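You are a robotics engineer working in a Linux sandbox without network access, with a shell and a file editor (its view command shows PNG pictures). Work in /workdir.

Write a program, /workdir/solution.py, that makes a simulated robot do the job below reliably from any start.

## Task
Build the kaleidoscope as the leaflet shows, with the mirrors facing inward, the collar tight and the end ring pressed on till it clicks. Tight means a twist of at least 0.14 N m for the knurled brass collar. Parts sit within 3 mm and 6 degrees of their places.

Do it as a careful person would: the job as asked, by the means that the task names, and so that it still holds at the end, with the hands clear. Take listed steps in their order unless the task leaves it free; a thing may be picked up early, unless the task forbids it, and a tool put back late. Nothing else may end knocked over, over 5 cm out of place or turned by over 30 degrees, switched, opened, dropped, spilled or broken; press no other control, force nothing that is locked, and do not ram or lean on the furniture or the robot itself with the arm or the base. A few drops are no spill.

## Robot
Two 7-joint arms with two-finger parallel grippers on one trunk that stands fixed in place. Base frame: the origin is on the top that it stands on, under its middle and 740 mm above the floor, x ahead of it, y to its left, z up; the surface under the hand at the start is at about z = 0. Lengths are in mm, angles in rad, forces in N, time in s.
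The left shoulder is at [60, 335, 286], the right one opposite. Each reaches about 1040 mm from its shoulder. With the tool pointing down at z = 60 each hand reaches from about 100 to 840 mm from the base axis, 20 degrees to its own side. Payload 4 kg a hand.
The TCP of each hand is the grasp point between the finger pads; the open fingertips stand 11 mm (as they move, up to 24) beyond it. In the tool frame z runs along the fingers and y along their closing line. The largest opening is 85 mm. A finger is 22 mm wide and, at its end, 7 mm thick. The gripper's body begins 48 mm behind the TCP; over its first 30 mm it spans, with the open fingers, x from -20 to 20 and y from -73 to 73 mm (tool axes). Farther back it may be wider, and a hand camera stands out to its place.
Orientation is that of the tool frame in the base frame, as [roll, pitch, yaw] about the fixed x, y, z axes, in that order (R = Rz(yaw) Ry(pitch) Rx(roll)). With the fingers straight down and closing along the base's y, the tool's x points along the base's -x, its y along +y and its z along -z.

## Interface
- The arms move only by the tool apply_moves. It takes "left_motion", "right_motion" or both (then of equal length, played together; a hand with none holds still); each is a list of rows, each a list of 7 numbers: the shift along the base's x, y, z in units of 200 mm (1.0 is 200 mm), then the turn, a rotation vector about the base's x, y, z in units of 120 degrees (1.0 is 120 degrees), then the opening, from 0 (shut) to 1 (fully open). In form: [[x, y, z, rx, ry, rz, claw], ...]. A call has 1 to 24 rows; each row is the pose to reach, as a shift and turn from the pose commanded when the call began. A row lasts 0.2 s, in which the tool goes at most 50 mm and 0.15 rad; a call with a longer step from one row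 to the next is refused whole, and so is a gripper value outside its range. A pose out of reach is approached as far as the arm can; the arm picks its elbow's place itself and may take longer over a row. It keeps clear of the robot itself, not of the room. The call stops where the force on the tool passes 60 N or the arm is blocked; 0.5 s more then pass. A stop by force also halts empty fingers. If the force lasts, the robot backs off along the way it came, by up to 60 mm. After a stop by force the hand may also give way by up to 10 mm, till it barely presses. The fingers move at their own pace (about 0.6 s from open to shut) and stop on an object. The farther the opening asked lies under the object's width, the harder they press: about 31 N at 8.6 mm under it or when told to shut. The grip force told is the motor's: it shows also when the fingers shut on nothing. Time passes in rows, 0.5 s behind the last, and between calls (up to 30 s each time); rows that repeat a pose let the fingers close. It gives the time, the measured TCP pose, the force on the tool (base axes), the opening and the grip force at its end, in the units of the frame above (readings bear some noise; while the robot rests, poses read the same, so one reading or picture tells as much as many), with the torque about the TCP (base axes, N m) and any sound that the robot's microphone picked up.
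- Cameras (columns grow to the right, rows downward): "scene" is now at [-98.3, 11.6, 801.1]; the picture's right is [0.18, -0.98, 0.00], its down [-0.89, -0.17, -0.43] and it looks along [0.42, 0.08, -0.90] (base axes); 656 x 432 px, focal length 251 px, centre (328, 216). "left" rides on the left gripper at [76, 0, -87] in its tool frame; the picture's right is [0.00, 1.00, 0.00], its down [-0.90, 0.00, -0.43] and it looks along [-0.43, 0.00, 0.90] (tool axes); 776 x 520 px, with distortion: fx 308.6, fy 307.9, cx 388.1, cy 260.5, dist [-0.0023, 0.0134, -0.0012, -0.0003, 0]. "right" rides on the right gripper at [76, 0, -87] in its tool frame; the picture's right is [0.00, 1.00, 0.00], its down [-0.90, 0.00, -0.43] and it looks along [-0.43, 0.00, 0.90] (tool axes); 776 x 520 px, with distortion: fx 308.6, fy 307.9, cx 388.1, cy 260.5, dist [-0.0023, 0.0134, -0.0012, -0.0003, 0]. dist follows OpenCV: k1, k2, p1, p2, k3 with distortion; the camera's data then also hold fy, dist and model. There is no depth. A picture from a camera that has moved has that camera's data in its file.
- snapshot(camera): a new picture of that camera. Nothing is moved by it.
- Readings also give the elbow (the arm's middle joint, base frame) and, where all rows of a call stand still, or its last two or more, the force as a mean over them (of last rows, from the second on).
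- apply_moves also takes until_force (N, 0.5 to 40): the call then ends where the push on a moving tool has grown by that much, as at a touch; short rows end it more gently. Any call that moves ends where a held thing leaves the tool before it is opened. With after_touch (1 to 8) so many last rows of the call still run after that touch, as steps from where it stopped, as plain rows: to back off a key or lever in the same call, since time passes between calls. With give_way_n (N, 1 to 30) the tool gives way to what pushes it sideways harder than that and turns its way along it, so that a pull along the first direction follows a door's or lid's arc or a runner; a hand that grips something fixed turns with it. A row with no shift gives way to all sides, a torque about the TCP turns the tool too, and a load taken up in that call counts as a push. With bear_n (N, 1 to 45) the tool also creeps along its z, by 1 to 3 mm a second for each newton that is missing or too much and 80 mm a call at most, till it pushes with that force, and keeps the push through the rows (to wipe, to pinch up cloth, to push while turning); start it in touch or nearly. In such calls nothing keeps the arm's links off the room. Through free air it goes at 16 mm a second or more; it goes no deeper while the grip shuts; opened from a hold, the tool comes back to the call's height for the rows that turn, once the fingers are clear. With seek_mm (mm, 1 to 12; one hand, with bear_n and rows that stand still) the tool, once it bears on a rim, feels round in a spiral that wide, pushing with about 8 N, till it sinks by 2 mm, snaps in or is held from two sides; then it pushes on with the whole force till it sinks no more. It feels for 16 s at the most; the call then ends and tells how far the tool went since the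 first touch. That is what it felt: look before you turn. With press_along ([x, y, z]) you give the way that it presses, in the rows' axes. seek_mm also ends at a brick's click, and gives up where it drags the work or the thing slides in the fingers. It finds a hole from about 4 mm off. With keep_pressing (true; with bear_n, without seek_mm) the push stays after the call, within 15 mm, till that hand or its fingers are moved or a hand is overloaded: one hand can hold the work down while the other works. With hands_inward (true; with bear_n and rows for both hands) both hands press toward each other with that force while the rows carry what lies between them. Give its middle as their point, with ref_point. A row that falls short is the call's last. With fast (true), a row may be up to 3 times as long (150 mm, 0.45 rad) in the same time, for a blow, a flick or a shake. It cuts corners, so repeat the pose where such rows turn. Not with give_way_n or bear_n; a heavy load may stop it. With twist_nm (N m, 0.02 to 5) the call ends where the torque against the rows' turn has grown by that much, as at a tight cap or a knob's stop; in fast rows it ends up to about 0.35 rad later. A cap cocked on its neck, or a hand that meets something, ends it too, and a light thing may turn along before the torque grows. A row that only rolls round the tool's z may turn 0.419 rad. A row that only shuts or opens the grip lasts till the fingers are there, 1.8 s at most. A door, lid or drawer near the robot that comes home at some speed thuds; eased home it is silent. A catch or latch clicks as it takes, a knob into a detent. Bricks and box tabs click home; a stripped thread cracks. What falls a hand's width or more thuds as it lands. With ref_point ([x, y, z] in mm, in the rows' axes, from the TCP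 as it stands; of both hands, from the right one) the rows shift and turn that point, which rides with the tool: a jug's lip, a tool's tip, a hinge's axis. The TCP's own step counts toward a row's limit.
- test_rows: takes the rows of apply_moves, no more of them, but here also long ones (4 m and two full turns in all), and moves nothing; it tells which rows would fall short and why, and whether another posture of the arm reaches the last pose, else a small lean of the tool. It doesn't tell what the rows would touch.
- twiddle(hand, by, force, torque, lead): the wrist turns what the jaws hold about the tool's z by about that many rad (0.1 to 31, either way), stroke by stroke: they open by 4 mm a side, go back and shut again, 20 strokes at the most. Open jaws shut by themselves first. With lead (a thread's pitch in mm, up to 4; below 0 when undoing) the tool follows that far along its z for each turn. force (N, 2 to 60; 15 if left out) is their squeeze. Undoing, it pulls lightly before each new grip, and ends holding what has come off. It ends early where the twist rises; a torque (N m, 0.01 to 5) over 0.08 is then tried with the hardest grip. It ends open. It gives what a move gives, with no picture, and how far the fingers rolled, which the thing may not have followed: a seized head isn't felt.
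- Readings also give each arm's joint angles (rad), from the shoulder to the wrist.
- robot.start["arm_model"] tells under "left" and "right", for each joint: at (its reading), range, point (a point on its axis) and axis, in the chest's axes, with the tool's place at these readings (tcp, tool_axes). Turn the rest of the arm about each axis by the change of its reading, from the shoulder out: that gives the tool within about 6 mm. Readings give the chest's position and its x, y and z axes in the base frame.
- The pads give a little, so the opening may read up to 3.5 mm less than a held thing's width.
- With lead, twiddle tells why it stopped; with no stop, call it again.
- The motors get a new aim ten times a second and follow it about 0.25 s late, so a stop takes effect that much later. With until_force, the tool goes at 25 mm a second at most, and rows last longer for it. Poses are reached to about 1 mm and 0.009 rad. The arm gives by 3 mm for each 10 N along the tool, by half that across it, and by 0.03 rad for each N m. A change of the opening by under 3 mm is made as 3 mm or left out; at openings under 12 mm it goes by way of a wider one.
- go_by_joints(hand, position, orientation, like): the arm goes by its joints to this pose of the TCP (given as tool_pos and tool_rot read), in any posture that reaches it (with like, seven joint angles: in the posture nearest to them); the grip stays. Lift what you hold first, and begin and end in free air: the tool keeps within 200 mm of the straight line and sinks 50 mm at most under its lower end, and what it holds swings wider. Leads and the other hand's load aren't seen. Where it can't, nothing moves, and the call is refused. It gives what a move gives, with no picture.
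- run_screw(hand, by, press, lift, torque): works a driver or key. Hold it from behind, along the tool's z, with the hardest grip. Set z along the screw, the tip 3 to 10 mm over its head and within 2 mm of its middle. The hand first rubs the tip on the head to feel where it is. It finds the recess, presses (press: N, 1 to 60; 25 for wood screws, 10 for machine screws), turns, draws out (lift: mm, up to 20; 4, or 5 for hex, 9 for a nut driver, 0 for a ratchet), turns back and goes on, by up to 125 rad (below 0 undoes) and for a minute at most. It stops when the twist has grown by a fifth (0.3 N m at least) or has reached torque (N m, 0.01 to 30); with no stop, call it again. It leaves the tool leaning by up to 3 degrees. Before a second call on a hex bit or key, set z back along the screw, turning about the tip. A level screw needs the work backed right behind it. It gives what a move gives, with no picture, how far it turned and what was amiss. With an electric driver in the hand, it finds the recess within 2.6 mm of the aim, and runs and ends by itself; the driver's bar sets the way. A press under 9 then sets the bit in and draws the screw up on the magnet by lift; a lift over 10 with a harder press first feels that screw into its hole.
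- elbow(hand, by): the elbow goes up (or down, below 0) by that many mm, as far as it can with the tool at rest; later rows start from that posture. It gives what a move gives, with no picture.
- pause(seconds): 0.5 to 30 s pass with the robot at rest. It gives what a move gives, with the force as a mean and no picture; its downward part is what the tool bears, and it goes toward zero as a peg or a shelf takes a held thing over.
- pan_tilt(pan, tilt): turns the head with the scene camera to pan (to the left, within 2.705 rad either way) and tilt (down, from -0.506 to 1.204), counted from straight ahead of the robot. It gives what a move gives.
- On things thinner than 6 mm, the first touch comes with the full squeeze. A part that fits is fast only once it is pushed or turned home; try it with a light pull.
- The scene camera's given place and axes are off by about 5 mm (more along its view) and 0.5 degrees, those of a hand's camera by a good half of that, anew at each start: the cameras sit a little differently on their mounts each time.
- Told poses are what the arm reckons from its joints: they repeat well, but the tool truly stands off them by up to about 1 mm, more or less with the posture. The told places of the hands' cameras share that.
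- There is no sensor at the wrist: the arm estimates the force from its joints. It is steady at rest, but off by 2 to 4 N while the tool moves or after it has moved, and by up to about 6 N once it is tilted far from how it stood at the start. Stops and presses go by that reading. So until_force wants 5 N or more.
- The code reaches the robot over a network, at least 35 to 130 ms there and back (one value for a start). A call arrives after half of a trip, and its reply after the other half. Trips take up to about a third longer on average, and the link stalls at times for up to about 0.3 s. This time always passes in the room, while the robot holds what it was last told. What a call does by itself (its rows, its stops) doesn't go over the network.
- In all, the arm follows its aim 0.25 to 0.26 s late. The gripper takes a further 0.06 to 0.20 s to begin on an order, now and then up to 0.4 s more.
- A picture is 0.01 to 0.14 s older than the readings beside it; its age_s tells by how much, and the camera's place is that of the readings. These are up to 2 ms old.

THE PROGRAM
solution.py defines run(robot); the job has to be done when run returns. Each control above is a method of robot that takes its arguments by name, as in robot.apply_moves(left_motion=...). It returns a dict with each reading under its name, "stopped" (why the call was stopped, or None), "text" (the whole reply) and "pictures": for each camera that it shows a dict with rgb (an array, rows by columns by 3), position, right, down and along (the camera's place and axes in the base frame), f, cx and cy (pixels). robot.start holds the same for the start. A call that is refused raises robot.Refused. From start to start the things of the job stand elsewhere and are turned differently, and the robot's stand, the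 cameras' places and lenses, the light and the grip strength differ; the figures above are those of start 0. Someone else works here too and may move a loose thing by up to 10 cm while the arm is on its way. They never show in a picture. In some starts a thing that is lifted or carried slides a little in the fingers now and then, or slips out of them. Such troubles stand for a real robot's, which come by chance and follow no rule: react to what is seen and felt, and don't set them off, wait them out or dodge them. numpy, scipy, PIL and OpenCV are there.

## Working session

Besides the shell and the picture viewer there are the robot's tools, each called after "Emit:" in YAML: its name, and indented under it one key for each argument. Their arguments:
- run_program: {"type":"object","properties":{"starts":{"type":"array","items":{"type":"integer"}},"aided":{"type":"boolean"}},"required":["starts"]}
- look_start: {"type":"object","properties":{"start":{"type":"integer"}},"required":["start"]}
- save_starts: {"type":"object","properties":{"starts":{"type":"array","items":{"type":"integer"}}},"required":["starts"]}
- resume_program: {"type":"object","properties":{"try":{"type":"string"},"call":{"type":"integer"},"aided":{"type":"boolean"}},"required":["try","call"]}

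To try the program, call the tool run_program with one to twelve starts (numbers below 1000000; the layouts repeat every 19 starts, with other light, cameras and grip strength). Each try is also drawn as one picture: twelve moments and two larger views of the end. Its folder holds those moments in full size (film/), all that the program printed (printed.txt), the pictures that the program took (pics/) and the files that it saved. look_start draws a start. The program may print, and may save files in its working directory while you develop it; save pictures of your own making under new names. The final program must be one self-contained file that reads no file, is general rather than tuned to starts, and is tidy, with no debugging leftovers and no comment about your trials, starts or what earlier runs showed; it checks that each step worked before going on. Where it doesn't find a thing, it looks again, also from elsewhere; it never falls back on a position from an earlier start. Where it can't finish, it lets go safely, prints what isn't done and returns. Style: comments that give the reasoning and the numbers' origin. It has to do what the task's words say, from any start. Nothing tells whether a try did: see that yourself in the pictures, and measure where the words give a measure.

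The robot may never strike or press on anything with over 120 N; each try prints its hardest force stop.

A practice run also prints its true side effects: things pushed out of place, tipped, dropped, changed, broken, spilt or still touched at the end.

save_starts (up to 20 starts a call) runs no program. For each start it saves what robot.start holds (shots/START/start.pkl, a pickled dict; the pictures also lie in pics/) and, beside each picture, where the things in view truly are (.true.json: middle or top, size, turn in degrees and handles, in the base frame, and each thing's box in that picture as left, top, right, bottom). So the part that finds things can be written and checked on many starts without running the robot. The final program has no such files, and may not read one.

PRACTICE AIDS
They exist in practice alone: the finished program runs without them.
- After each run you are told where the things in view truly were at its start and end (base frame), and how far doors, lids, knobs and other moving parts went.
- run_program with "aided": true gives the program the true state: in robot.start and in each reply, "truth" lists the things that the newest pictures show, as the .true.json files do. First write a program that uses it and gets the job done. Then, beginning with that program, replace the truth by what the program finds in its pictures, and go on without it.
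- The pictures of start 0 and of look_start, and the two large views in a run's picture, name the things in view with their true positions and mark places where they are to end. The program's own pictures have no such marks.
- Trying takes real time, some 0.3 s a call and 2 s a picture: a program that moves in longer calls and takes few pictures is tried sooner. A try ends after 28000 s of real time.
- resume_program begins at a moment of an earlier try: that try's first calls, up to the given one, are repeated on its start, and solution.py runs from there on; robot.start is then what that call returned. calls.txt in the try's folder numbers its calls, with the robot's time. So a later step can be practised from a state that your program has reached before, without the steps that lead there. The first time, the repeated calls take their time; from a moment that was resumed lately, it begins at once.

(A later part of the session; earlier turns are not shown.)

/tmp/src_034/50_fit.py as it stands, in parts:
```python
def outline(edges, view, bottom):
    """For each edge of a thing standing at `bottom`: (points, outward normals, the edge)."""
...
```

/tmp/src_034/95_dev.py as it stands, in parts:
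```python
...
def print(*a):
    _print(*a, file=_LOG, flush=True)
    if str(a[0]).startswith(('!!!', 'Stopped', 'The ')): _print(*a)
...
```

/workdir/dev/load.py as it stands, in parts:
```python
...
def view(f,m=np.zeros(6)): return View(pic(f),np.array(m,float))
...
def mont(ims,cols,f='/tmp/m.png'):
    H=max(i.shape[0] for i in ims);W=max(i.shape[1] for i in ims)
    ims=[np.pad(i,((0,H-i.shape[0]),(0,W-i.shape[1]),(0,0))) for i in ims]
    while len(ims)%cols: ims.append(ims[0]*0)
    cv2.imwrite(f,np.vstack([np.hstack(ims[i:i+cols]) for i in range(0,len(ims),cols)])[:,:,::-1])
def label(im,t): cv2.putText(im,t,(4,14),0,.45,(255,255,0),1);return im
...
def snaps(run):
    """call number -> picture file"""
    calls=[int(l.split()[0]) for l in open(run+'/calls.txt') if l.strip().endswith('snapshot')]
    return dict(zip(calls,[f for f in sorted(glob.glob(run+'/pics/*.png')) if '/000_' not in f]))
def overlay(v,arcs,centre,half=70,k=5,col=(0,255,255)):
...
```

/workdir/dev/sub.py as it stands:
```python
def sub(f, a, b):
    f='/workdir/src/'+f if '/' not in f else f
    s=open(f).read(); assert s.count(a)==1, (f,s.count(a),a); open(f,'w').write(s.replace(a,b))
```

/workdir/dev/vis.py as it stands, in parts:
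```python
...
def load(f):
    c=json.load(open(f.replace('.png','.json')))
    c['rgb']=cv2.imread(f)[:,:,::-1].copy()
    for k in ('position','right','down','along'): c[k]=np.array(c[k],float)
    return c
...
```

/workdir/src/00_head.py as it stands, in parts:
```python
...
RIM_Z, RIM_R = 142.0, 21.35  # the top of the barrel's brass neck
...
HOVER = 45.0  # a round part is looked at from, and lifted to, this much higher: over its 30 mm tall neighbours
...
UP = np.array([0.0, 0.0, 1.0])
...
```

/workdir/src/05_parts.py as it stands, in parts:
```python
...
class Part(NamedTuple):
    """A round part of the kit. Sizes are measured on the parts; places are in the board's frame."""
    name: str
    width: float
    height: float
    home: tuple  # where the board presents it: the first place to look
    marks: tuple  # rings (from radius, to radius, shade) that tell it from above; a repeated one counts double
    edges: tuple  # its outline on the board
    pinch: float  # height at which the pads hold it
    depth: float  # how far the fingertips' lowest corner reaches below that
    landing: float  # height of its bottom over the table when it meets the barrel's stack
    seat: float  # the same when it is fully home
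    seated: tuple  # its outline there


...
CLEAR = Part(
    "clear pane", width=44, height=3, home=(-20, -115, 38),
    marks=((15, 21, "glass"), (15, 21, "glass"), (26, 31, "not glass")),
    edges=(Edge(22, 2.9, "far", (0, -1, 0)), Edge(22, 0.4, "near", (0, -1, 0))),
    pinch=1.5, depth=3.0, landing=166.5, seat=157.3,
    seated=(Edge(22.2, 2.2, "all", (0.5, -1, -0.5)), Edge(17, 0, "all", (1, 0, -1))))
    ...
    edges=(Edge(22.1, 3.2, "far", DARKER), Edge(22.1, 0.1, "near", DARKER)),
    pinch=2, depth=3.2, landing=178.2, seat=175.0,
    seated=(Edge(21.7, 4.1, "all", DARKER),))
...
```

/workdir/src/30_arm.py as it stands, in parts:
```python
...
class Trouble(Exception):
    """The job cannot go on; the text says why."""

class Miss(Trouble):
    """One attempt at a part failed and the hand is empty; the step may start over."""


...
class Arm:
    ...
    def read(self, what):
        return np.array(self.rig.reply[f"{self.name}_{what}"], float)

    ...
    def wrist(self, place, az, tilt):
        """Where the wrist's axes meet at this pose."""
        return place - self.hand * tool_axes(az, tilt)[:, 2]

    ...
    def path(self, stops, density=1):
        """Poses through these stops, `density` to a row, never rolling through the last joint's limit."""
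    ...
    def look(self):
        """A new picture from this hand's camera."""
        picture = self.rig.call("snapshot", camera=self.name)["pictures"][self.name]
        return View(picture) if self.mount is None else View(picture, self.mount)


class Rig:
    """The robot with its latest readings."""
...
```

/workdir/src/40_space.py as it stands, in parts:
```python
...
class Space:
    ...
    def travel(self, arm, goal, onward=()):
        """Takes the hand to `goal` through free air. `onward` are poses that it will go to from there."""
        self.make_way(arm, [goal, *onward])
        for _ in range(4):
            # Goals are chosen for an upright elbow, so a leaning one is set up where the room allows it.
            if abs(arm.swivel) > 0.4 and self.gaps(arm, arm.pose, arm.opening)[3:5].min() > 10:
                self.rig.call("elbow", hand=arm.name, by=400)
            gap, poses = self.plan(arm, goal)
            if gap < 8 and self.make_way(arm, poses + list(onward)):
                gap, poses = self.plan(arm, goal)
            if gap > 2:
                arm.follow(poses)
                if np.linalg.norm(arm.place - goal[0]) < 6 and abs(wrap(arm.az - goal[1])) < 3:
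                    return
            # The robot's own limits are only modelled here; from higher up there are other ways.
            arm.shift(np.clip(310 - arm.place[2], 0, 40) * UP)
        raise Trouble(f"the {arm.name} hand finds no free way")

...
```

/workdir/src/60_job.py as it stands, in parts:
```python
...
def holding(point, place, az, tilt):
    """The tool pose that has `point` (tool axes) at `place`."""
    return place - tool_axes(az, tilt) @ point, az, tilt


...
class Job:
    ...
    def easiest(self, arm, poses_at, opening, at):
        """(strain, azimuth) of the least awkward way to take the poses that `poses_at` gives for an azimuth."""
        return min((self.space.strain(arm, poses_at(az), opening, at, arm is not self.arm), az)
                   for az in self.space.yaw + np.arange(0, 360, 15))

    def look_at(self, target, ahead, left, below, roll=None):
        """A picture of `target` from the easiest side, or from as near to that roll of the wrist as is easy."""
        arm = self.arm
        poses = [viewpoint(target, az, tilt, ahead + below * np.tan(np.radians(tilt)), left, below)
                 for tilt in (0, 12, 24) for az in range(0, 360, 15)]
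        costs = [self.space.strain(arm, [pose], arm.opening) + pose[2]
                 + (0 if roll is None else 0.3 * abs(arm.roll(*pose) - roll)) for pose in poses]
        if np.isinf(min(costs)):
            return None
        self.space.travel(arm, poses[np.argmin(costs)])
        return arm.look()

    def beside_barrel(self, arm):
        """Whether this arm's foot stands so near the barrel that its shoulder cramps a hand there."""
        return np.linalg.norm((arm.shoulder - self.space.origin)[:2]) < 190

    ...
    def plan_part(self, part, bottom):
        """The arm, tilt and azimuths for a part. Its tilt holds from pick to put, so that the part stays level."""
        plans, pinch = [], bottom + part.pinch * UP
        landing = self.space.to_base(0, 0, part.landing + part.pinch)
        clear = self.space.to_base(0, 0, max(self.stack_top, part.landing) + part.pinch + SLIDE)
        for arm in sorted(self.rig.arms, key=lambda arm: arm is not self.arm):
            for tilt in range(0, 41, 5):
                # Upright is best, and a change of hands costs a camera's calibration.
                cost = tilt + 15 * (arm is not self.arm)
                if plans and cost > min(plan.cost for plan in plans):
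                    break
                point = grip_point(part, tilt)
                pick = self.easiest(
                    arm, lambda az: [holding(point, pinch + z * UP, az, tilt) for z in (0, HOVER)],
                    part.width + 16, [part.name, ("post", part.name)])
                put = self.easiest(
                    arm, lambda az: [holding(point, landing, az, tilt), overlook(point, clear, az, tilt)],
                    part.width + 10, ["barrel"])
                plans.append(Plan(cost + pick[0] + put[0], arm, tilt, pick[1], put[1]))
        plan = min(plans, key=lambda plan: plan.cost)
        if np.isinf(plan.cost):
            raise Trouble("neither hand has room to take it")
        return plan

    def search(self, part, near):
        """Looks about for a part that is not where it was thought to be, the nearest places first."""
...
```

Emit:
run_program:
  starts: [68,69,70,71,72,73,74,75,76,77,78,85]

```text
start 68: the program ran to its end; ended at 413 s after 213 calls; force stops 0; side effects: none; picture: runs/036_start68/film.png
truly, at the start (base frame, mm): mirror strip middle [424.0, 474.0, 81.0], turned -135.0 degrees; mirror strip middle [378.0, 428.0, 81.0], turned -135.0 degrees; mirror strip middle [332.0, 382.0, 81.0], turned -135.0 degrees; clear round pane middle [180.0, 223.0, 40.0], turned -45.0 degrees; glass chip dish middle [113.0, 156.0, 28.0], turned -45.0 degrees; frosted round pane middle [244.0, 159.0, 40.0], turned -45.0 degrees; knurled brass collar middle [453.0, 354.0, 35.0], turned -45.0 degrees; red end ring middle [177.0, 92.0, 32.0], turned -45.0 degrees; kaleidoscope leaflet middle [433.0, 39.0, 133.0], turned -133.0 degrees; kaleidoscope barrel middle [276.0, 290.0, 81.0], turned -135.0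 degrees; kaleidoscope work board middle [301.0, 265.0, 24.0], turned -135.0 degrees
truly, at the end (base frame, mm): glass chip dish middle [276.0, 289.0, 169.0], turned 63.0 degrees; frosted round pane middle [276.0, 289.0, 177.0], turned 2.0 degrees; knurled brass collar middle [276.0, 290.0, 150.0], turned -59.0 degrees; red end ring middle [276.0, 290.0, 172.0], turned 15.0 degrees; kaleidoscope barrel middle [276.0, 290.0, 81.0], turned -134.0 degrees; kaleidoscope work board middle [301.0, 265.0, 24.0], turned -135.0 degrees; kaleidoscope leaflet middle [433.0, 39.0, 133.0], turned -133.0 degrees
The kaleidoscope is built.

start 69: the program ran to its end; ended at 402 s after 206 calls; force stops 0; side effects: none; picture: runs/036_start69/film.png
truly, at the start (base frame, mm): mirror strip middle [424.0, 403.0, 81.0], turned -135.0 degrees; mirror strip middle [378.0, 357.0, 81.0], turned -135.0 degrees; mirror strip middle [332.0, 311.0, 81.0], turned -135.0 degrees; clear round pane middle [180.0, 152.0, 40.0], turned -45.0 degrees; glass chip dish middle [113.0, 85.0, 28.0], turned -45.0 degrees; frosted round pane middle [244.0, 88.0, 40.0], turned -45.0 degrees; knurled brass collar middle [453.0, 283.0, 35.0], turned -45.0 degrees; red end ring middle [177.0, 21.0, 32.0], turned -45.0 degrees; kaleidoscope leaflet middle [473.0, 18.0, 133.0], turned -141.0 degrees
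truly, at the end (base frame, mm): glass chip dish middle [276.0, 219.0, 169.0], turned 14.0 degrees; frosted round pane middle [276.0, 219.0, 177.0], turned -14.0 degrees; knurled brass collar middle [276.0, 219.0, 150.0], turned -48.0 degrees; red end ring middle [276.0, 219.0, 172.0], turned 0.0 degrees; kaleidoscope barrel middle [276.0, 219.0, 81.0], turned -134.0 degrees; kaleidoscope work board middle [301.0, 194.0, 24.0], turned -135.0 degrees; kaleidoscope leaflet middle [473.0, 18.0, 133.0], turned -141.0 degrees
!!! MISS #78 it slipped out of the fingers
The kaleidoscope is built.

start 70: the program ran to its end; ended at 389 s after 193 calls; force stops 0; side effects: none; picture: runs/036_start70/film.png
truly, at the start (base frame, mm): mirror strip middle [424.0, 403.0, 81.0], turned -135.0 degrees; mirror strip middle [378.0, 357.0, 81.0], turned -135.0 degrees; mirror strip middle [332.0, 311.0, 81.0], turned -135.0 degrees; clear round pane middle [180.0, 152.0, 40.0], turned -45.0 degrees; glass chip dish middle [113.0, 85.0, 28.0], turned -45.0 degrees; frosted round pane middle [244.0, 88.0, 40.0], turned -45.0 degrees; knurled brass collar middle [453.0, 283.0, 35.0], turned -45.0 degrees; red end ring middle [177.0, 21.0, 32.0], turned -45.0 degrees; kaleidoscope leaflet middle [490.0, 38.0, 133.0], turned -134.0 degrees; kaleidoscope barrel middle [276.0, 219.0, 81.0], turned -135.0 degrees
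truly, at the end (base frame, mm): clear round pane middle [276.0, 219.0, 159.0], turned 47.0 degrees; glass chip dish middle [276.0, 219.0, 169.0], turned 15.0 degrees; frosted round pane middle [275.0, 220.0, 177.0], turned -18.0 degrees; knurled brass collar middle [276.0, 219.0, 150.0], turned -74.0 degrees; red end ring middle [276.0, 219.0, 172.0], turned 0.0 degrees; kaleidoscope barrel middle [276.0, 219.0, 81.0], turned -135.0 degrees; kaleidoscope work board middle [300.0, 194.0, 24.0], turned -135.0 degrees; kaleidoscope leaflet middle [490.0, 38.0, 133.0], turned -134.0 degrees
The kaleidoscope is built.

start 71: the program ran to its end; ended at 496 s after 241 calls; force stops 0; side effects: none; picture: runs/036_start71/film.png
truly, at the start (base frame, mm): mirror strip middle [165.0, -65.0, 81.0], turned -90.0 degrees; mirror strip middle [165.0, -130.0, 81.0], turned -90.0 degrees; mirror strip middle [165.0, -195.0, 81.0], turned -90.0 degrees; frosted round pane middle [260.0, -415.0, 40.0], turned 0.0 degrees; knurled brass collar middle [270.0, -130.0, 35.0], turned 0.0 degrees; red end ring middle [260.0, -510.0, 32.0], turned 0.0 degrees; kaleidoscope leaflet middle [475.0, -394.0, 133.0], turned -80.0 degrees; kaleidoscope barrel middle [190.0, -300.0, 81.0], turned -90.0 degrees
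truly, at the end (base frame, mm): mirror strip middle [179.0, -300.0, 93.0], turned 91.0 degrees; mirror strip middle [196.0, -310.0, 93.0], turned -149.0 degrees; mirror strip middle [195.0, -290.0, 93.0], turned -29.0 degrees; clear round pane middle [190.0, -299.0, 159.0], turned 44.0 degrees; glass chip dish middle [190.0, -299.0, 169.0], turned 45.0 degrees; frosted round pane middle [190.0, -300.0, 177.0], turned -47.0 degrees; knurled brass collar middle [190.0, -300.0, 150.0], turned -179.0 degrees; red end ring middle [190.0, -300.0, 172.0], turned 45.0 degrees; kaleidoscope barrel middle [190.0, -300.0, 81.0], turned -89.0 degrees; kaleidoscope work board middle [225.0, -300.0, 24.0], turned -90.0 degrees; checked cloth middle [293.0, 225.0, 21.0], its own corners [[407.0, 249.0, 1.0], [330.0, 149.0, 1.0], [250.0, 213.0, 31.0], [277.0, 357.0, 1.0]], 27% lying open; kaleidoscope leaflet middle [475.0, -394.0, 133.0], turned -80.0 degrees
The kaleidoscope is built.

start 72: the program ran to its end; ended at 474 s after 227 calls; force stops 0; side effects: none; picture: runs/036_start72/film.png
truly, at the start (base frame, mm): mirror strip middle [165.0, -65.0, 81.0], turned -90.0 degrees; mirror strip middle [165.0, -130.0, 81.0], turned -90.0 degrees; mirror strip middle [165.0, -195.0, 81.0], turned -90.0 degrees; clear round pane middle [170.0, -415.0, 40.0], turned 0.0 degrees; glass chip dish middle [170.0, -510.0, 28.0], turned 0.0 degrees; frosted round pane middle [260.0, -415.0, 40.0], turned 0.0 degrees; knurled brass collar middle [270.0, -130.0, 35.0], turned 0.0 degrees; red end ring middle [260.0, -510.0, 32.0], turned 0.0 degrees; kaleidoscope leaflet middle [487.0, -376.0, 133.0], turned -91.0 degrees; kaleidoscope barrel middle [190.0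, -300.0, 81.0], turned -90.0 degrees; kaleidoscope work board middle [225.0, -300.0, 24.0], turned -90.0 degrees
truly, at the end (base frame, mm): mirror strip middle [179.0, -300.0, 93.0], turned 90.0 degrees; mirror strip middle [196.0, -309.0, 93.0], turned -150.0 degrees; mirror strip middle [195.0, -290.0, 93.0], turned -31.0 degrees; clear round pane middle [190.0, -300.0, 159.0], turned 13.0 degrees; glass chip dish middle [190.0, -300.0, 169.0], turned -30.0 degrees; frosted round pane middle [189.0, -299.0, 177.0], turned 122.0 degrees; knurled brass collar middle [190.0, -300.0, 150.0], turned 180.0 degrees; red end ring middle [190.0, -300.0, 172.0], turned 78.0 degrees; kaleidoscope barrel middle [190.0, -300.0, 81.0], turned -90.0 degrees; kaleidoscope work board middle [225.0, -300.0, 24.0], turned -90.0 degrees; kaleidoscope leaflet middle [487.0, -376.0, 133.0], turned -91.0 degrees; checked cloth middle [293.0, 225.0, 21.0], its own corners [[407.0, 249.0, 1.0], [330.0, 149.0, 1.0], [250.0, 213.0, 31.0], [277.0, 357.0, 1.0]], 27% lying open
The kaleidoscope is built.

start 73: the program ran to its end; ended at 415 s after 217 calls; force stops 0; side effects: none; picture: runs/036_start73/film.png
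truly, at the start (base frame, mm): mirror strip middle [424.0, 403.0, 81.0], turned -135.0 degrees; mirror strip middle [378.0, 357.0, 81.0], turned -135.0 degrees; mirror strip middle [332.0, 311.0, 81.0], turned -135.0 degrees; clear round pane middle [180.0, 152.0, 40.0], turned -45.0 degrees; glass chip dish middle [113.0, 85.0, 28.0], turned -45.0 degrees; frosted round pane middle [244.0, 88.0, 40.0], turned -45.0 degrees; knurled brass collar middle [453.0, 283.0, 35.0], turned -45.0 degrees; red end ring middle [177.0, 21.0, 32.0], turned -45.0 degrees; kaleidoscope barrel middle [276.0, 219.0, 81.0], turned -135.0 degrees; kaleidoscope leaflet middle [532.0, 101.0, 133.0], turned -138.0 degrees; checked cloth middle [720.0, 518.0, 21.0], its own corners [[818.0, 454.0, 1.0], [692.0, 438.0, 1.0], [681.0, 539.0, 31.0], [802.0, 622.0, 1.0]], 27% lying open
truly, at the end (base frame, mm): glass chip dish middle [276.0, 220.0, 169.0], turned 15.0 degrees; frosted round pane middle [276.0, 220.0, 177.0], turned -18.0 degrees; knurled brass collar middle [276.0, 219.0, 150.0], turned -76.0 degrees; red end ring middle [276.0, 219.0, 172.0], turned 1.0 degrees; kaleidoscope barrel middle [276.0, 219.0, 81.0], turned -136.0 degrees; kaleidoscope work board middle [301.0, 194.0, 24.0], turned -135.0 degrees; kaleidoscope leaflet middle [532.0, 101.0, 133.0], turned -138.0 degrees
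The kaleidoscope is built.

start 74: the program ran to its end; ended at 339 s after 158 calls; force stops 0; side effects: none; picture: runs/036_start74/film.png
truly, at the start (base frame, mm): mirror strip middle [165.0, -65.0, 81.0], turned -90.0 degrees; mirror strip middle [165.0, -130.0, 81.0], turned -90.0 degrees; mirror strip middle [165.0, -195.0, 81.0], turned -90.0 degrees; frosted round pane middle [260.0, -415.0, 40.0], turned 0.0 degrees; knurled brass collar middle [270.0, -130.0, 35.0], turned 0.0 degrees; red end ring middle [260.0, -510.0, 32.0], turned 0.0 degrees; kaleidoscope leaflet middle [460.0, -415.0, 133.0], turned -92.0 degrees; kaleidoscope barrel middle [190.0, -300.0, 81.0], turned -90.0 degrees; kaleidoscope work board middle [225.0, -300.0, 24.0], turned -90.0 degrees
truly, at the end (base frame, mm): mirror strip middle [179.0, -301.0, 93.0], turned 91.0 degrees; mirror strip middle [196.0, -310.0, 93.0], turned -149.0 degrees; mirror strip middle [196.0, -291.0, 93.0], turned -28.0 degrees; clear round pane middle [160.0, -405.0, 39.0], turned 4.0 degrees; glass chip dish middle [170.0, -510.0, 28.0], turned 0.0 degrees; frosted round pane middle [260.0, -415.0, 40.0], turned 0.0 degrees; knurled brass collar middle [190.0, -300.0, 150.0], turned -179.0 degrees; red end ring middle [260.0, -510.0, 32.0], turned 0.0 degrees; kaleidoscope barrel middle [190.0, -300.0, 81.0], turned -89.0 degrees; kaleidoscope work board middle [225.0, -300.0, 24.0], turned -90.0 degrees; kaleidoscope leaflet middle [460.0, -415.0, 133.0], turned -92.0 degrees
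!!! MISS #134 the fingers did not close on it
Stopped at clear pane: the left hand finds no free way. Not done: clear pane, chip dish, frosted pane, end ring.

start 75: the program ran to its end; ended at 374 s after 182 calls; force stops 0; side effects: none; picture: runs/036_start75/film.png
truly, at the start (base frame, mm): mirror strip middle [424.0, 474.0, 81.0], turned -135.0 degrees; mirror strip middle [378.0, 428.0, 81.0], turned -135.0 degrees; mirror strip middle [332.0, 382.0, 81.0], turned -135.0 degrees; clear round pane middle [180.0, 223.0, 40.0], turned -45.0 degrees; glass chip dish middle [113.0, 156.0, 28.0], turned -45.0 degrees; frosted round pane middle [244.0, 159.0, 40.0], turned -45.0 degrees; knurled brass collar middle [452.0, 354.0, 35.0], turned -45.0 degrees; red end ring middle [177.0, 92.0, 32.0], turned -45.0 degrees; kaleidoscope leaflet middle [438.0, 64.0, 133.0], turned -139.0 degrees; kaleidoscope barrel middle [276.0, 290.0, 81.0], turned -135.0 degrees; kaleidoscope work board middle [300.0, 265.0, 24.0], turned -135.0 degrees; checked cloth middle [719.0, 589.0, 21.0], its own corners [[818.0, 525.0, 1.0], [692.0, 509.0, 1.0], [681.0, 610.0, 31.0], [801.0, 693.0, 1.0]], 27% lying open
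truly, at the end (base frame, mm): glass chip dish middle [275.0, 290.0, 169.0], turned 60.0 degrees; frosted round pane middle [275.0, 291.0, 177.0], turned 1.0 degrees; knurled brass collar middle [276.0, 290.0, 150.0], turned -58.0 degrees; red end ring middle [276.0, 290.0, 172.0], turned 4.0 degrees; kaleidoscope leaflet middle [438.0, 64.0, 133.0], turned -139.0 degrees; kaleidoscope barrel middle [276.0, 290.0, 81.0], turned -134.0 degrees; kaleidoscope work board middle [300.0, 265.0, 24.0], turned -135.0 degrees
The kaleidoscope is built.

start 76: the program ran to its end; ended at 428 s after 221 calls; force stops 0; side effects: none; picture: runs/036_start76/film.png
truly, at the start (base frame, mm): mirror strip middle [424.0, 403.0, 81.0], turned -135.0 degrees; mirror strip middle [378.0, 357.0, 81.0], turned -135.0 degrees; mirror strip middle [332.0, 311.0, 81.0], turned -135.0 degrees; clear round pane middle [180.0, 152.0, 40.0], turned -45.0 degrees; glass chip dish middle [113.0, 85.0, 28.0], turned -45.0 degrees; frosted round pane middle [244.0, 88.0, 40.0], turned -45.0 degrees; knurled brass collar middle [452.0, 283.0, 35.0], turned -45.0 degrees; red end ring middle [177.0, 21.0, 32.0], turned -45.0 degrees; kaleidoscope leaflet middle [534.0, 87.0, 133.0], turned -137.0 degrees; kaleidoscope barrel middle [276.0, 219.0, 81.0], turned -135.0 degrees; kaleidoscope work board middle [300.0, 195.0, 24.0], turned -135.0 degrees
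truly, at the end (base frame, mm): glass chip dish middle [276.0, 219.0, 169.0], turned 14.0 degrees; frosted round pane middle [275.0, 219.0, 177.0], turned -151.0 degrees; knurled brass collar middle [276.0, 219.0, 150.0], turned -74.0 degrees; red end ring middle [276.0, 219.0, 172.0], turned -45.0 degrees; kaleidoscope barrel middle [276.0, 219.0, 81.0], turned -135.0 degrees; kaleidoscope work board middle [300.0, 195.0, 24.0], turned -135.0 degrees; kaleidoscope leaflet middle [534.0, 87.0, 133.0], turned -137.0 degrees
The kaleidoscope is built.

start 77: the program ran to its end; ended at 380 s after 193 calls; force stops 0; side effects: none; picture: runs/036_start77/film.png
truly, at the start (base frame, mm): mirror strip middle [424.0, 403.0, 81.0], turned -135.0 degrees; mirror strip middle [378.0, 357.0, 81.0], turned -135.0 degrees; mirror strip middle [332.0, 311.0, 81.0], turned -135.0 degrees; clear round pane middle [180.0, 152.0, 40.0], turned -45.0 degrees; glass chip dish middle [113.0, 85.0, 28.0], turned -45.0 degrees; frosted round pane middle [244.0, 88.0, 40.0], turned -45.0 degrees; knurled brass collar middle [453.0, 283.0, 35.0], turned -45.0 degrees; red end ring middle [177.0, 21.0, 32.0], turned -45.0 degrees; kaleidoscope leaflet middle [514.0, 37.0, 133.0], turned -144.0 degrees; checked cloth middle [720.0, 518.0, 21.0], its own corners [[818.0, 454.0, 1.0], [692.0, 438.0, 1.0], [681.0, 539.0, 31.0], [802.0, 622.0, 1.0]], 27% lying open; kaleidoscope barrel middle [276.0, 219.0, 81.0], turned -135.0 degrees
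truly, at the end (base frame, mm): mirror strip middle [273.0, 209.0, 93.0], turned 166.0 degrees; glass chip dish middle [276.0, 220.0, 169.0], turned 15.0 degrees; frosted round pane middle [276.0, 221.0, 177.0], turned -18.0 degrees; knurled brass collar middle [276.0, 219.0, 150.0], turned -73.0 degrees; red end ring middle [276.0, 219.0, 172.0], turned 2.0 degrees; kaleidoscope barrel middle [276.0, 219.0, 81.0], turned -135.0 degrees; kaleidoscope work board middle [300.0, 195.0, 24.0], turned -135.0 degrees; kaleidoscope leaflet middle [514.0, 37.0, 133.0], turned -144.0 degrees
The kaleidoscope is built.

start 78: the program ran to its end; ended at 472 s after 232 calls; force stops 0; side effects: none; picture: runs/036_start78/film.png
truly, at the start (base frame, mm): mirror strip middle [165.0, -65.0, 81.0], turned -90.0 degrees; mirror strip middle [165.0, -130.0, 81.0], turned -90.0 degrees; mirror strip middle [165.0, -195.0, 81.0], turned -90.0 degrees; clear round pane middle [170.0, -415.0, 40.0], turned 0.0 degrees; glass chip dish middle [170.0, -510.0, 28.0], turned 0.0 degrees; frosted round pane middle [260.0, -415.0, 40.0], turned 0.0 degrees; knurled brass collar middle [270.0, -130.0, 35.0], turned 0.0 degrees; red end ring middle [260.0, -510.0, 32.0], turned 0.0 degrees; kaleidoscope leaflet middle [483.0, -409.0, 133.0], turned -94.0 degrees; kaleidoscope barrel middle [190.0, -300.0, 81.0], turned -90.0 degrees; kaleidoscope work board middle [225.0, -300.0, 24.0], turned -90.0 degrees; checked cloth middle [293.0, 225.0, 21.0], its own corners [[407.0, 249.0, 1.0], [330.0, 149.0, 1.0], [250.0, 213.0, 31.0], [277.0, 357.0, 1.0]], 27% lying open
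truly, at the end (base frame, mm): mirror strip middle [179.0, -301.0, 93.0], turned 91.0 degrees; mirror strip middle [196.0, -310.0, 93.0], turned -149.0 degrees; mirror strip middle [196.0, -290.0, 93.0], turned -29.0 degrees; clear round pane middle [190.0, -300.0, 159.0], turned 44.0 degrees; glass chip dish middle [190.0, -301.0, 169.0], turned 45.0 degrees; frosted round pane middle [190.0, -300.0, 177.0], turned -47.0 degrees; knurled brass collar middle [190.0, -300.0, 150.0], turned -178.0 degrees; red end ring middle [190.0, -300.0, 172.0], turned 60.0 degrees; kaleidoscope barrel middle [190.0, -300.0, 81.0], turned -89.0 degrees; kaleidoscope work board middle [225.0, -300.0, 24.0], turned -90.0 degrees; checked cloth middle [293.0, 225.0, 21.0], its own corners [[407.0, 249.0, 1.0], [330.0, 149.0, 1.0], [250.0, 213.0, 31.0], [277.0, 357.0, 1.0]], 27% lying open; kaleidoscope leaflet middle [483.0, -409.0, 133.0], turned -94.0 degrees
The kaleidoscope is built.

start 85: the program ran to its end; ended at 445 s after 200 calls; force stops 0; side effects: none; picture: runs/036_start85/film.png
truly, at the start (base frame, mm): mirror strip middle [165.0, -65.0, 81.0], turned -90.0 degrees; mirror strip middle [165.0, -130.0, 81.0], turned -90.0 degrees; mirror strip middle [165.0, -195.0, 81.0], turned -90.0 degrees; clear round pane middle [170.0, -415.0, 40.0], turned 0.0 degrees; glass chip dish middle [170.0, -510.0, 28.0], turned 0.0 degrees; frosted round pane middle [260.0, -415.0, 40.0], turned 0.0 degrees; knurled brass collar middle [270.0, -130.0, 35.0], turned 0.0 degrees; red end ring middle [260.0, -510.0, 32.0], turned 0.0 degrees; kaleidoscope leaflet middle [469.0, -410.0, 133.0], turned -91.0 degrees; kaleidoscope barrel middle [190.0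, -300.0, 81.0], turned -90.0 degrees; checked cloth middle [293.0, 225.0, 21.0], its own corners [[407.0, 249.0, 1.0], [330.0, 149.0, 1.0], [250.0, 213.0, 31.0], [277.0, 357.0, 1.0]], 27% lying open; kaleidoscope work board middle [225.0, -300.0, 24.0], turned -90.0 degrees
truly, at the end (base frame, mm): mirror strip middle [179.0, -299.0, 93.0], turned 90.0 degrees; mirror strip middle [196.0, -310.0, 93.0], turned -149.0 degrees; mirror strip middle [196.0, -290.0, 93.0], turned -30.0 degrees; clear round pane middle [190.0, -300.0, 159.0], turned 12.0 degrees; glass chip dish middle [190.0, -299.0, 169.0], turned -34.0 degrees; frosted round pane middle [190.0, -299.0, 177.0], turned 121.0 degrees; knurled brass collar middle [190.0, -300.0, 150.0], turned -179.0 degrees; red end ring middle [190.0, -300.0, 172.0], turned 78.0 degrees; kaleidoscope barrel middle [190.0, -300.0, 81.0], turned -90.0 degrees; kaleidoscope work board middle [225.0, -300.0, 24.0], turned -90.0 degrees; kaleidoscope leaflet middle [469.0, -410.0, 133.0], turned -91.0 degrees; checked cloth middle [293.0, 225.0, 21.0], its own corners [[407.0, 249.0, 1.0], [330.0, 149.0, 1.0], [250.0, 213.0, 31.0], [277.0, 357.0, 1.0]], 27% lying open
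The kaleidoscope is built.
```

```bash
cd /workdir; python3 dev/summ.py 036; sed -n '/=== step 6/,$p' runs/036_start74/log.txt | grep -v "^        \[" | cut -c1-210
```

```text
036_start68 tries [1, 2, 2] sw 28 | 
036_start69 tries [1, 1, 1] sw 12 | s5 #78 it slipped out of the finge
036_start70 tries [1, 1, 1] sw 35 | 
036_start71 tries [1, 1, 2] sw 36 | 
036_start72 tries [2, 1, 1] sw 22 | 
036_start73 tries [2, 2, 2] sw 19 | s4 slid 3 ; s4 slid 3
036_start74 tries [1, 1, 1] sw 44 | s6 #134 the fingers did not close  ; clear pane NONE ; clear pane NONE ; clear pane NONE ; clear pane NONE ; clear pane NONE ; Stopped at clear pane: the left hand finds no free way. Not done: clear pane, chip dish, frosted pane, end ring.
036_start75 tries [1, 1, 1] sw 31 | s2 slid 13
036_start76 tries [2, 2, 1] sw 14 | 
036_start77 tries [1, 1, 1] sw 15 | 
036_start78 tries [1, 1, 1] sw 36 | 
036_start85 tries [1, 1, 1] sw 28 | s4 slid 16
=== step 6 after call 125
    plan_part clear pane cost 50 left tilt 15 pick 225 put 315 [1.2s]
    plan gap 20 rows 24 
#126 L t303 n22 [ 172.  -389.3  166.5] az-134.9 tl15.1 roll121 q7 -116 sw6  F [0.4, 0.1, 0.6] w 59.9
#127 L t304 n2 [ 171.4 -414.5  106.1] az-134.9 tl15.1 roll121 q7 -117 sw5  F [-0.5, -0.6, 0.3] w 59.9
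#128 snap left
    spot clear pane [ 170.97 -415.13   38.  ] q1.00 g-0.11 board [ -19.94 -114.9    38.  ] 
#129 L t307 n10 uf6 [ 171.3 -414.7   58.9] az-134.9 tl15.1 roll121 q7 -115 sw6  F [0.6, -0.2, 0.9] w 59.9
    settle #132 err [0.2  0.1  0.29] 
#133 L t311 n1 [ 169.8 -417.    72.8] az-135.0 tl15.4 roll121 q7 -116 sw5  F [-0.7, 1.9, 12.6] w 7.6
#134 L t314 n1 [ 167.5 -414.9   77.3] az-135.2 tl15.4 roll121 q7 -116 sw4  F [0.7, -0.9, -0.1] w 59.9
!!! MISS #134 the fingers did not close on it
#135 L t317 n6 [ 170.9 -413.3  196. ] az-134.5 tl15.1 roll122 q7 -124 sw-44  F [0.6, -0.8, -0.5] w 59.9 left hand out of reach, approached as far as the arm can: row 6 (row 6: joint 4 at its end (1 is at the sh
    plan_part clear pane cost 50 left tilt 15 pick 225 put 315 [1.2s]
#136 L t319 elbow [ 170.9 -413.3  196. ] az-134.5 tl15.1 roll122 q7 -124 sw-44 [ 76.  73.  14.   2. -27.  97.] F [0.6, -0.9, -0.5] w 59.9 left hand out of reach, approached as far as the arm can: row 1
#137 L t320 n3 [ 170.9 -415.1  105.8] az-134.8 tl15.1 roll121 q7 -116 sw8  F [-0.7, 0.0, 0.0] w 59.9
#138 snap left
    spot clear pane NONE 
#139 L t322 n4 [ 223.7 -361.   241. ] az-135.0 tl24.1 roll112 q7 -107 sw4  F [0.2, -0.1, -0.5] w 85.1
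#140 snap left
    spot clear pane NONE 
#141 L t323 n1 [ 225.3 -362.5  241.5] az-135.0 tl24.0 roll112 q7 -107 sw4  F [-0.1, 0.0, 0.2] w 85.1
#142 snap left
    spot clear pane NONE 
#143 L t324 n2 [ 173.6 -336.6  241.8] az-135.1 tl23.8 roll116 q7 -107 sw4  F [-0.3, -1.4, -0.6] w 85.1
#144 snap left
    spot clear pane NONE 
#145 L t326 n5 [ 257.4 -365.6  220.6] az-104.8 tl12.0 roll147 q7 -141 sw14  F [-0.5, -0.7, 0.1] w 85.1
#146 snap left
    spot clear pane NONE 
#147 L t328 n4 [ 170.2 -435.2  235.4] az-105.3 tl20.9 roll153 q7 -147 sw13  F [0.3, -0.2, -0.5] w 85.1 left hand out of reach, approached as far as the arm can: row 4 (row 4: the arm would meet the other arm; s
#148 L t329 n2 [ 170.3 -434.9  276.1] az-105.3 tl20.9 roll153 q7 -151 sw12  F [0.2, -0.4, 0.3] w 85.1
#149 L t330 n2 [ 161.7 -441.4  266.6] az-105.3 tl21.9 roll153 q7 -150 sw11  F [0.2, -0.3, 0.6] w 85.1 left hand out of reach, approached as far as the arm can: row 1 (row 1: the arm would meet the other arm; sh
#150 L t331 n2 [ 161.  -439.   304.9] az-105.2 tl22.2 roll153 q7 -155 sw-26  F [0.6, -1.1, 0.0] w 85.1
#151 L t332 elbow [ 161.4 -438.6  305. ] az-105.1 tl22.2 roll154 q7 -156 sw-41 [ 79.  65.  19.   2. -29.  94.] F [0.4, -1.7, 0.3] w 85.1 left hand out of reach, approached as far as the arm can: row 1
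#152 L t333 n2 [ 150.7 -451.7  272.8] az-105.1 tl22.7 roll154 q7 -152 sw15  F [0.5, 0.7, -0.7] w 85.1 left hand out of reach, approached as far as the arm can: row 2 (row 2: the arm would meet the other arm; sh
#153 L t335 n2 [ 151.1 -450.4  293.1] az-104.9 tl23.1 roll155 q7 -156 sw-42  F [0.6, -0.2, -0.2] w 85.1 left hand out of reach, approached as far as the arm can: row 2 (row 2: joint 4 at its end (1 is at the sh
#154 L t336 elbow [ 150.7 -450.4  293.4] az-104.9 tl23.1 roll155 q7 -156 sw-34 [ 80.  65.  26.   2. -35.  92.] F [1.2, 0.1, -0.6] w 85.1 left hand out of reach, approached as far as the arm can: row 1
#155 L t336 n2 [ 150.3 -450.6  289.1] az-105.0 tl23.0 roll155 q7 -155 sw9  F [0.0, -0.7, -1.0] w 85.1 left hand out of reach, approached as far as the arm can: row 1 (row 1: the arm would meet the other arm; sh
#156 L t337 n1 [ 149.9 -449.8  297.9] az-105.0 tl23.3 roll155 q7 -156 sw-6  F [0.4, -0.6, -0.9] w 85.1 left hand out of reach, approached as far as the arm can: row 1 (row 1: the arm would meet the other arm; s
Stopped at clear pane: the left hand finds no free way. Not done: clear pane, chip dish, frosted pane, end ring.
#157 L t338 n1 [ 149.9 -449.8  297.9] az-105.0 tl23.3 roll155 q7 -156 sw-6  F [0.4, -0.8, -0.9] w 85.1
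#158 L t339 n9 [ 149.9 -449.8  297.8] az-105.0 tl23.3 roll155 q7 -156 sw-6  F [0.5, -0.7, -0.8] w 85.1 left hand out of reach, approached as far as the arm can: row 1 (row 1: the arm would meet the other arm; s
```

```bash
cd /workdir; sed -n 126,136p runs/036_start74/calls.txt | cut -c1-250; ls runs/036_start74 runs/036_start74/film; cat > /tmp/a.py <<'EOF'
exec(open('/workdir/dev/load.py').read())
run='runs/036_start74'
V=pickle.load(open(run+'/vision.pkl','rb'));S=snaps(run)
looks={v['call']:v for v in V if v['kind']=='look'}
ims=[]
for c in (128,138,140,146):
    v=view(S[c],looks[c]['mount']);g=np.array([171,-415,38.])
    ims.append(label(overlay(v,[(outline(CLEAR.edges,v,g),(0,255,255))],g,half=80 if c<140 else 40,k=3 if c<140 else 6),str(c)))
mont(ims,2)
EOF
python3 /tmp/a.py; grep -h "plan_part clear" runs/03[0156]_start*/log.txt | sort | uniq -c | sort -k6n | cut -c1-100 | awk '{print $1,$6,$7,$9}' | sort | uniq -c | tail -40
```

```text
126 302.8 s apply_moves
127 303.7 s apply_moves
128 303.7 s snapshot
129 306.6 s apply_moves
130 307.7 s apply_moves
131 308.8 s apply_moves
132 310.0 s apply_moves
133 311.3 s apply_moves
134 314.1 s apply_moves
135 317.0 s apply_moves
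136 319.0 s elbow
runs/036_start74:
calls.txt
film
film.png
log.txt
pics
printed.txt
solution.py
state_2_15.pkl
state_3_34.pkl
state_4_50.pkl
state_5_87.pkl
state_6_125.pkl
vision.pkl

runs/036_start74/film:
00_0s.png
01_19s.png
02_43s.png
03_62s.png
04_81s.png
05_99s.png
06_127s.png
07_153s.png
08_192s.png
09_232s.png
10_295s.png
11_339s.png
      1 1 11 left 5
      2 1 12 left 5
      1 1 24 left 20
      1 1 30 left 15
      3 1 30 left 20
      1 1 30 right 25
      2 1 31 left 20
      2 1 35 right 25
      3 1 36 right 25
      1 1 37 right 25
      8 1 40 right 25
      1 1 41 right 25
      1 1 42 right 25
      2 1 44 right 25
      1 1 45 right 25
      3 1 50 right 25
      4 1 51 right 25
      1 2 10 left 5
      1 2 13 left 5
      1 2 40 right 25
      1 2 44 right 25
      1 2 50 left 15
      1 2 50 right 25
      1 3 30 left 20
      1 3 50 right 25
      1 3 9 left 5
      1 9 14 left 5
```

View /tmp/m.png

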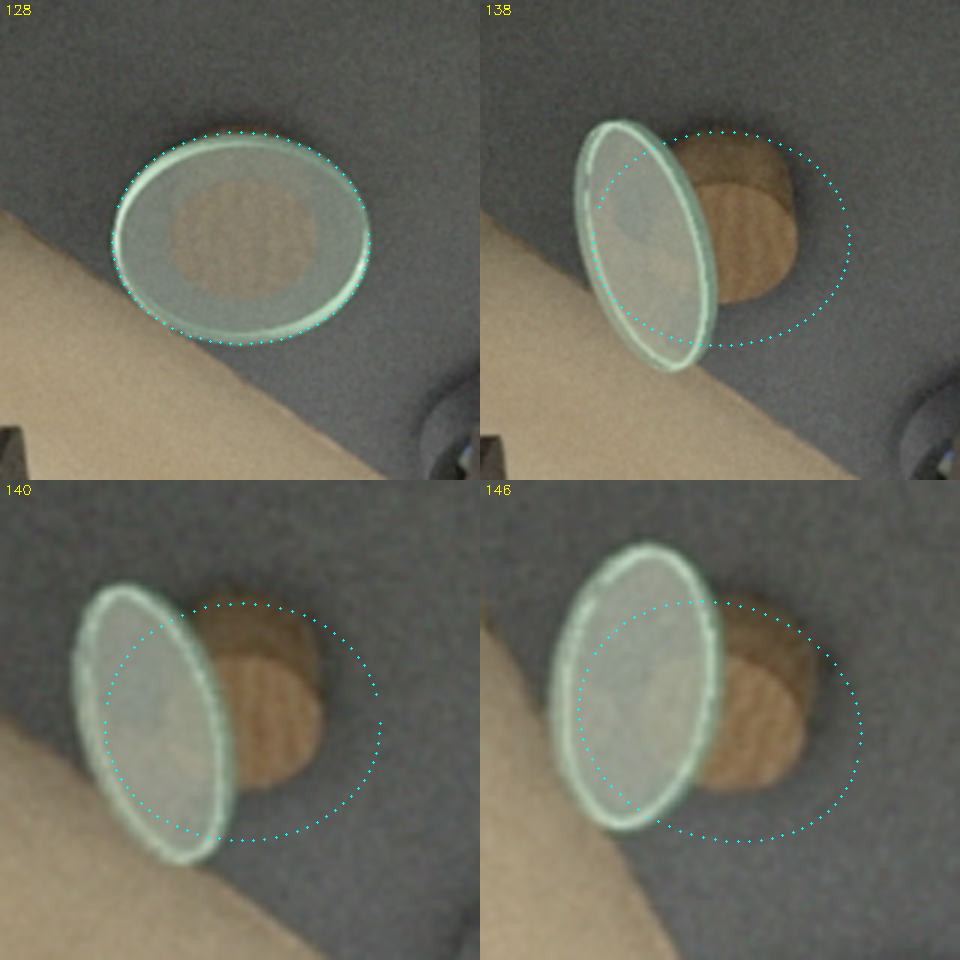

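```bash
cd /workdir; cat > /tmp/a.py <<'EOF'
exec(open('/workdir/dev/load.py').read())
import re
class R: pass
for run in ('036_start74','036_start71','036_start72','036_start78','035_start59','036_start68','036_start69'):
    r=R();r.start=pickle.load(open('shots/%d/start.pkl'%(int(run.split('start')[1])%19),'rb'));rig=Rig(r)
    out=[]
    for blk in open('runs/'+run+'/log.txt').read().split('=== step ')[2:]:
        sl=[]
        for h,p,az,tl in re.findall(r'#\d+ ([LR]) t\d+ \S+ (?:uf\d+ )?\[(.*?)\] az(\S+) tl(\S+)',blk):
            a=rig.arms[h=='R'];sl.append(a.upper+a.fore-np.linalg.norm(a.wrist(np.array(p.split(),float),float(az),float(tl))-a.shoulder))
        out.append('%s:%.0f'%(blk[0],min(sl)))
    print(run,*out)
print(a.upper,a.fore,a.hand,a.nearest)
for part in ('clear pane','frosted pane'):
  for lay,ms in (('A1',(0,1,3,4,7,10,12,13,16)),('A2',(5,6,8,11,18)),('B',(2,9,14,15,17))):
    g=[]
    for d in sorted(glob.glob('runs/03[0156]_start*')):
        if int(d.split('start')[1])%19 in ms:
            m=re.search(r'spot %s \[.*?\] q\S+ g(\S+)'%part,open(d+'/log.txt').read())
            if m: g.append(float(m[1]))
    print(part,lay,np.sort(g))
EOF
python3 /tmp/a.py; grep -h "land_part" runs/03[0156]_start*/log.txt | awk '{print $5, $3}' | sort | awk '{a[$1]=a[$1]" "$2} END{for(k in a) print k, a[k]}'
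```

```text
036_start74 1:25 2:29 3:12 4:123 5:54 6:-1
036_start71 1:24 2:31 3:11 4:121 5:53 6:77 7:438 8:436 9:389
036_start72 1:17 2:29 3:14 4:123 5:54 6:78 7:401 8:435 9:388
036_start78 1:19 2:30 3:13 4:120 5:55 6:76 7:433 8:434 9:389
035_start59 1:24 2:24 3:8 4:122 5:53 6:77 7:401 8:436 9:389
036_start68 1:348 2:320 3:282 4:237 5:324 6:407 7:404 8:402 9:363
036_start69 1:324 2:322 3:289 4:251 5:303 6:396 7:388 8:387 9:349
420.7647442455226 314.3934795761515 309.5005815826523 243.23167489946383
clear pane A1 [-0.16 -0.06 -0.06 -0.05 -0.03 -0.02 -0.02 -0.01  0.01  0.03  0.05  0.07  0.1   0.11  0.13  0.15  0.16  0.17  0.22]
clear pane A2 [-0.09 -0.06  0.02  0.04  0.05  0.07  0.1   0.11  0.12  0.17]
clear pane B [-0.18 -0.15 -0.15 -0.14 -0.11 -0.11 -0.11 -0.11 -0.1  -0.09 -0.08 -0.08 -0.07 -0.07 -0.06 -0.04 -0.02 -0.    0.02]
frosted pane A1 [-0.09 -0.08  0.01  0.02  0.03  0.04  0.05  0.07  0.08  0.1   0.1   0.1   0.12  0.16  0.18  0.25  0.26  0.27  0.3 ]
frosted pane A2 [-0.01 -0.    0.06  0.08  0.08  0.09  0.1   0.1   0.15  0.22]
frosted pane B [-0.05 -0.04 -0.02 -0.01 -0.01  0.01  0.01  0.02  0.06  0.08  0.09  0.11  0.13  0.14  0.15  0.27]
161.3)  156.4 159.0 159.3 160.1 160.2 160.4 160.6 160.7 160.8 160.8 160.8 160.8 160.8 160.8 160.8 160.8 160.8 160.9 160.9 160.9 160.9 161.0 161.0 161.0 161.0 161.0 161.0 161.0 161.0 161.1 161.1 161.1 161.1 161.1 161.1 161.2 161.2 161.2 161.2 161.3 161.3 161.3 161.3 163.0 168.4
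160.5)  159.6 160.0 160.0 160.1 160.1 160.1 160.2 160.3 160.3 160.3 160.3 160.3 160.3 160.3 160.3 160.3 160.3 160.3 160.3 160.4 160.4 160.4 160.4 160.4 160.4 160.4 160.4 160.4 160.4 160.4 160.5 160.5 160.5 160.5 160.5 160.5 160.5 160.5 160.6 160.6 160.6 160.6 160.6 160.9 160.9 161.1 161.8
178.2)  177.3 177.5 177.5 177.7 177.7 177.7 177.8 177.8 177.9 177.9 177.9 177.9 178.0 178.0 178.0 178.0 178.0 178.0 178.1 178.1 178.1 178.1 178.1 178.1 178.1 178.1 178.2 178.2 178.2 178.3 178.3 178.3 178.3 178.3 178.3 178.3 178.4 178.4 178.4 178.4 178.4 178.5 178.6 178.9 179.2
166.5)  165.6 165.6 165.6 165.6 165.7 165.7 165.8 165.8 165.8 165.8 165.9 165.9 165.9 165.9 165.9 165.9 165.9 166.0 166.0 166.0 166.0 166.0 166.0 166.0 166.0 166.0 166.0 166.1 166.1 166.2 166.2 166.2 166.2 166.2 166.2 166.2 166.2 166.2 166.3 166.3 166.4 166.4 166.4 166.4 166.4 166.4 166.4
139.5)  139.3 139.3 139.3 139.3 139.3 139.3 139.4 139.4 139.4 139.4 139.4 139.5 139.5 139.5 139.6 139.6 139.6 139.6 139.6 139.6 139.7 139.7 139.7 139.7 139.7 139.7 139.7 139.7 139.7 139.8 139.8 139.8 139.8 139.8 139.8 139.9 139.9 140.0 140.0 140.0 140.1 140.1 140.1 140.3 140.4 140.4 141.0 141.2
```

```bash
cd /workdir; python3 dev/fake.py $(seq 0 18) 2>&1 | grep -v "^start" | sed 's/.*q7/q7/' | cut -c1-330 > /tmp/before.txt; python3 - <<'EOF'
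import sys; sys.path.insert(0,'dev')
from sub import sub
J='60_job.py'
sub('05_parts.py','pinch=1.5, depth=3.0, landing=166.5','pinch=1.5, depth=4.0, landing=167.5')
sub('05_parts.py','pinch=2, depth=3.2, landing=178.2','pinch=2, depth=4.0, landing=179.0')
sub('05_parts.py','''    landing: float  # height of its bottom over the table when it meets the barrel's stack
''','''    landing: float  # height of its bottom over the table when it, or a fingertip, meets the barrel's stack
''')
sub(J,'''                pick = self.easiest(
                    arm, lambda az: [holding(point, pinch + z * UP, az, tilt) for z in (0, HOVER)],
''','''                # An arm that could not also lift it to the barrel's height is too far stretched to work well.
                pick = self.easiest(
                    arm, lambda az: [holding(point, pinch + z * UP, az, tilt) for z in (0, HOVER, RIM_Z)],
''')
sub('30_arm.py','''class Miss(Trouble):
''','''class NoWay(Trouble):
    """A pose cannot be reached through free air; the arm is at rest and touches nothing."""


class Miss(Trouble):
''')
sub('40_space.py','raise Trouble(f"the {arm.name} hand finds no free way")','raise NoWay(f"the {arm.name} hand finds no free way")')
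sub(J,'''        """A picture of `target` from the easiest side, or from as near to that roll of the wrist as is easy."""
''','''        """A picture of `target` from the easiest side, or from near that roll of the wrist; None if there is none."""
''')
sub(J,'''        self.space.travel(arm, poses[np.argmin(costs)])
        return arm.look()
''','''        try:
            self.space.travel(arm, poses[np.argmin(costs)])
        except NoWay:
            return None
        return arm.look()
''')
EOF
dev/build.sh; python3 dev/fake.py $(seq 0 18) 2>&1 | grep -v "^start.*built" | sed 's/.*q7/q7/' | cut -c1-330 > /tmp/after.txt; diff /tmp/before.txt /tmp/after.txt | grep '^>' | sed 's/.*twiddle/tw/' ; echo; sed -n '3p;10p;15p;16p;18p' /tmp/before.txt | sed 's/.*twiddle/tw/'; cat dev/fake_moved.py | head -40
```

```text
1658 solution.py
tw 150 from roll 90 | clear l t5 c12 | chip  l t0 c9 | frost l t0 c4 | end r l t0 c9
tw 150 from roll 90 | clear l t5 c12 | chip  l t0 c9 | frost l t0 c4 | end r l t10 c22
tw 150 from roll 70 | clear l t15 c29 | chip  l t15 c29 | frost l t0 c6 | end r l t0 c8
tw 150 from roll 70 | clear l t15 c31 | chip  l t15 c29 | frost l t0 c6 | end r l t0 c8
tw 150 from roll 70 | clear l t15 c30 | chip  l t15 c29 | frost l t0 c6 | end r l t0 c8
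tw 150 from roll 70 | clear l t15 c31 | chip  l t15 c29 | frost l t0 c6 | end r l t0 c8
tw 150 from roll 90 | clear l t5 c12 | chip  l t0 c9 | frost l t0 c4 | end r l t0 c9
tw 120 from roll 140 | clear r t25 c52 | WAY [114.  86. 290.] | clear r t25 c44 | chip  r t25 c45 | frost r t5 c20 | end r r t0 c15
tw 150 from roll 70 | clear l t15 c30 | chip  l t15 c29 | frost l t0 c6 | end r l t0 c8

tw 120 from roll 140 | clear r t25 c52 | WAY [113.  86. 290.] | clear r t25 c40 | chip  r t25 c37 | frost r t5 c15 | end r r t0 c14
tw 120 from roll 140 | clear r t25 c52 | WAY [114.  86. 290.] | clear r t25 c40 | chip  r t25 c37 | frost r t5 c15 | end r r t0 c12
tw 120 from roll 140 | clear r t25 c52 | WAY [113.  86. 290.] | clear r t25 c40 | chip  r t25 c37 | frost r t5 c15 | end r r t0 c13
tw 120 from roll 140 | clear r t25 c52 | WAY [114.  86. 290.] | GAP 25 1s | clear r t25 c44 | chip  r t25 c45 | frost r t5 c20 | end r r t0 c15
tw 120 from roll 140 | clear r t25 c52 | WAY [114.  86. 290.] | clear r t25 c40 | chip  r t25 c37 | frost r t5 c15 | end r r t0 c13
# random displaced parts in the kinematic stand-in
import sys
args=sys.argv[1:]; sys.argv=sys.argv[:1]
src=open('/workdir/dev/fake.py').read().split("if __name__")[0]
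exec(src)
n,seed,count=args[0],int(args[1]),int(args[2])
rng=np.random.default_rng(seed)
Job.fit_mirror=lambda s,y:(s.space.posts.pop(('mirror',y)),s.grow_stack(MIRROR_SEATED))
def spot(v,part,sp):
    R.held=part.width;return S(true(*MOVED.get(part.name,part.home)))
for k in range(count):
    part=ROUND_PARTS[rng.integers(5)]
    while True:
        p=np.array(part.home[:2])+rng.uniform(30,100)*unit(rng.uniform(0,360))[:2]
        others=[(0,0,50)]+[(RACK_X,y,22) for y in RACK_YS]+[(*q.home[:2],q.width/2) for q in ROUND_PARTS if q is not part]+([(*part.home[:2],13)] if part.home[2]>20 else [])
        r=part.width/2
        if all(np.hypot(p[0]-o[0],p[1]-o[1])>o[2]+r+3 for o in others) and BOARD_X[0]+10<p[0]<BOARD_X[1]-10 and BOARD_Y[0]+10<p[1]<BOARD_Y[1]-10: break
    MOVED.clear();MOVED[part.name]=(*p,20)
    b=np.array(B[n]);R=Fake(n);t=time.time();print('start',n,part.name,p,end=' ');run(R)
    print('   t %.0f cpu %.0f'%(R.t,time.time()-t),R.least,'q7 %.0f'%R.q7,' | '.join(l for l in R.log if l.startswith((part.name[:5],'GAP'))),flush=True)
```

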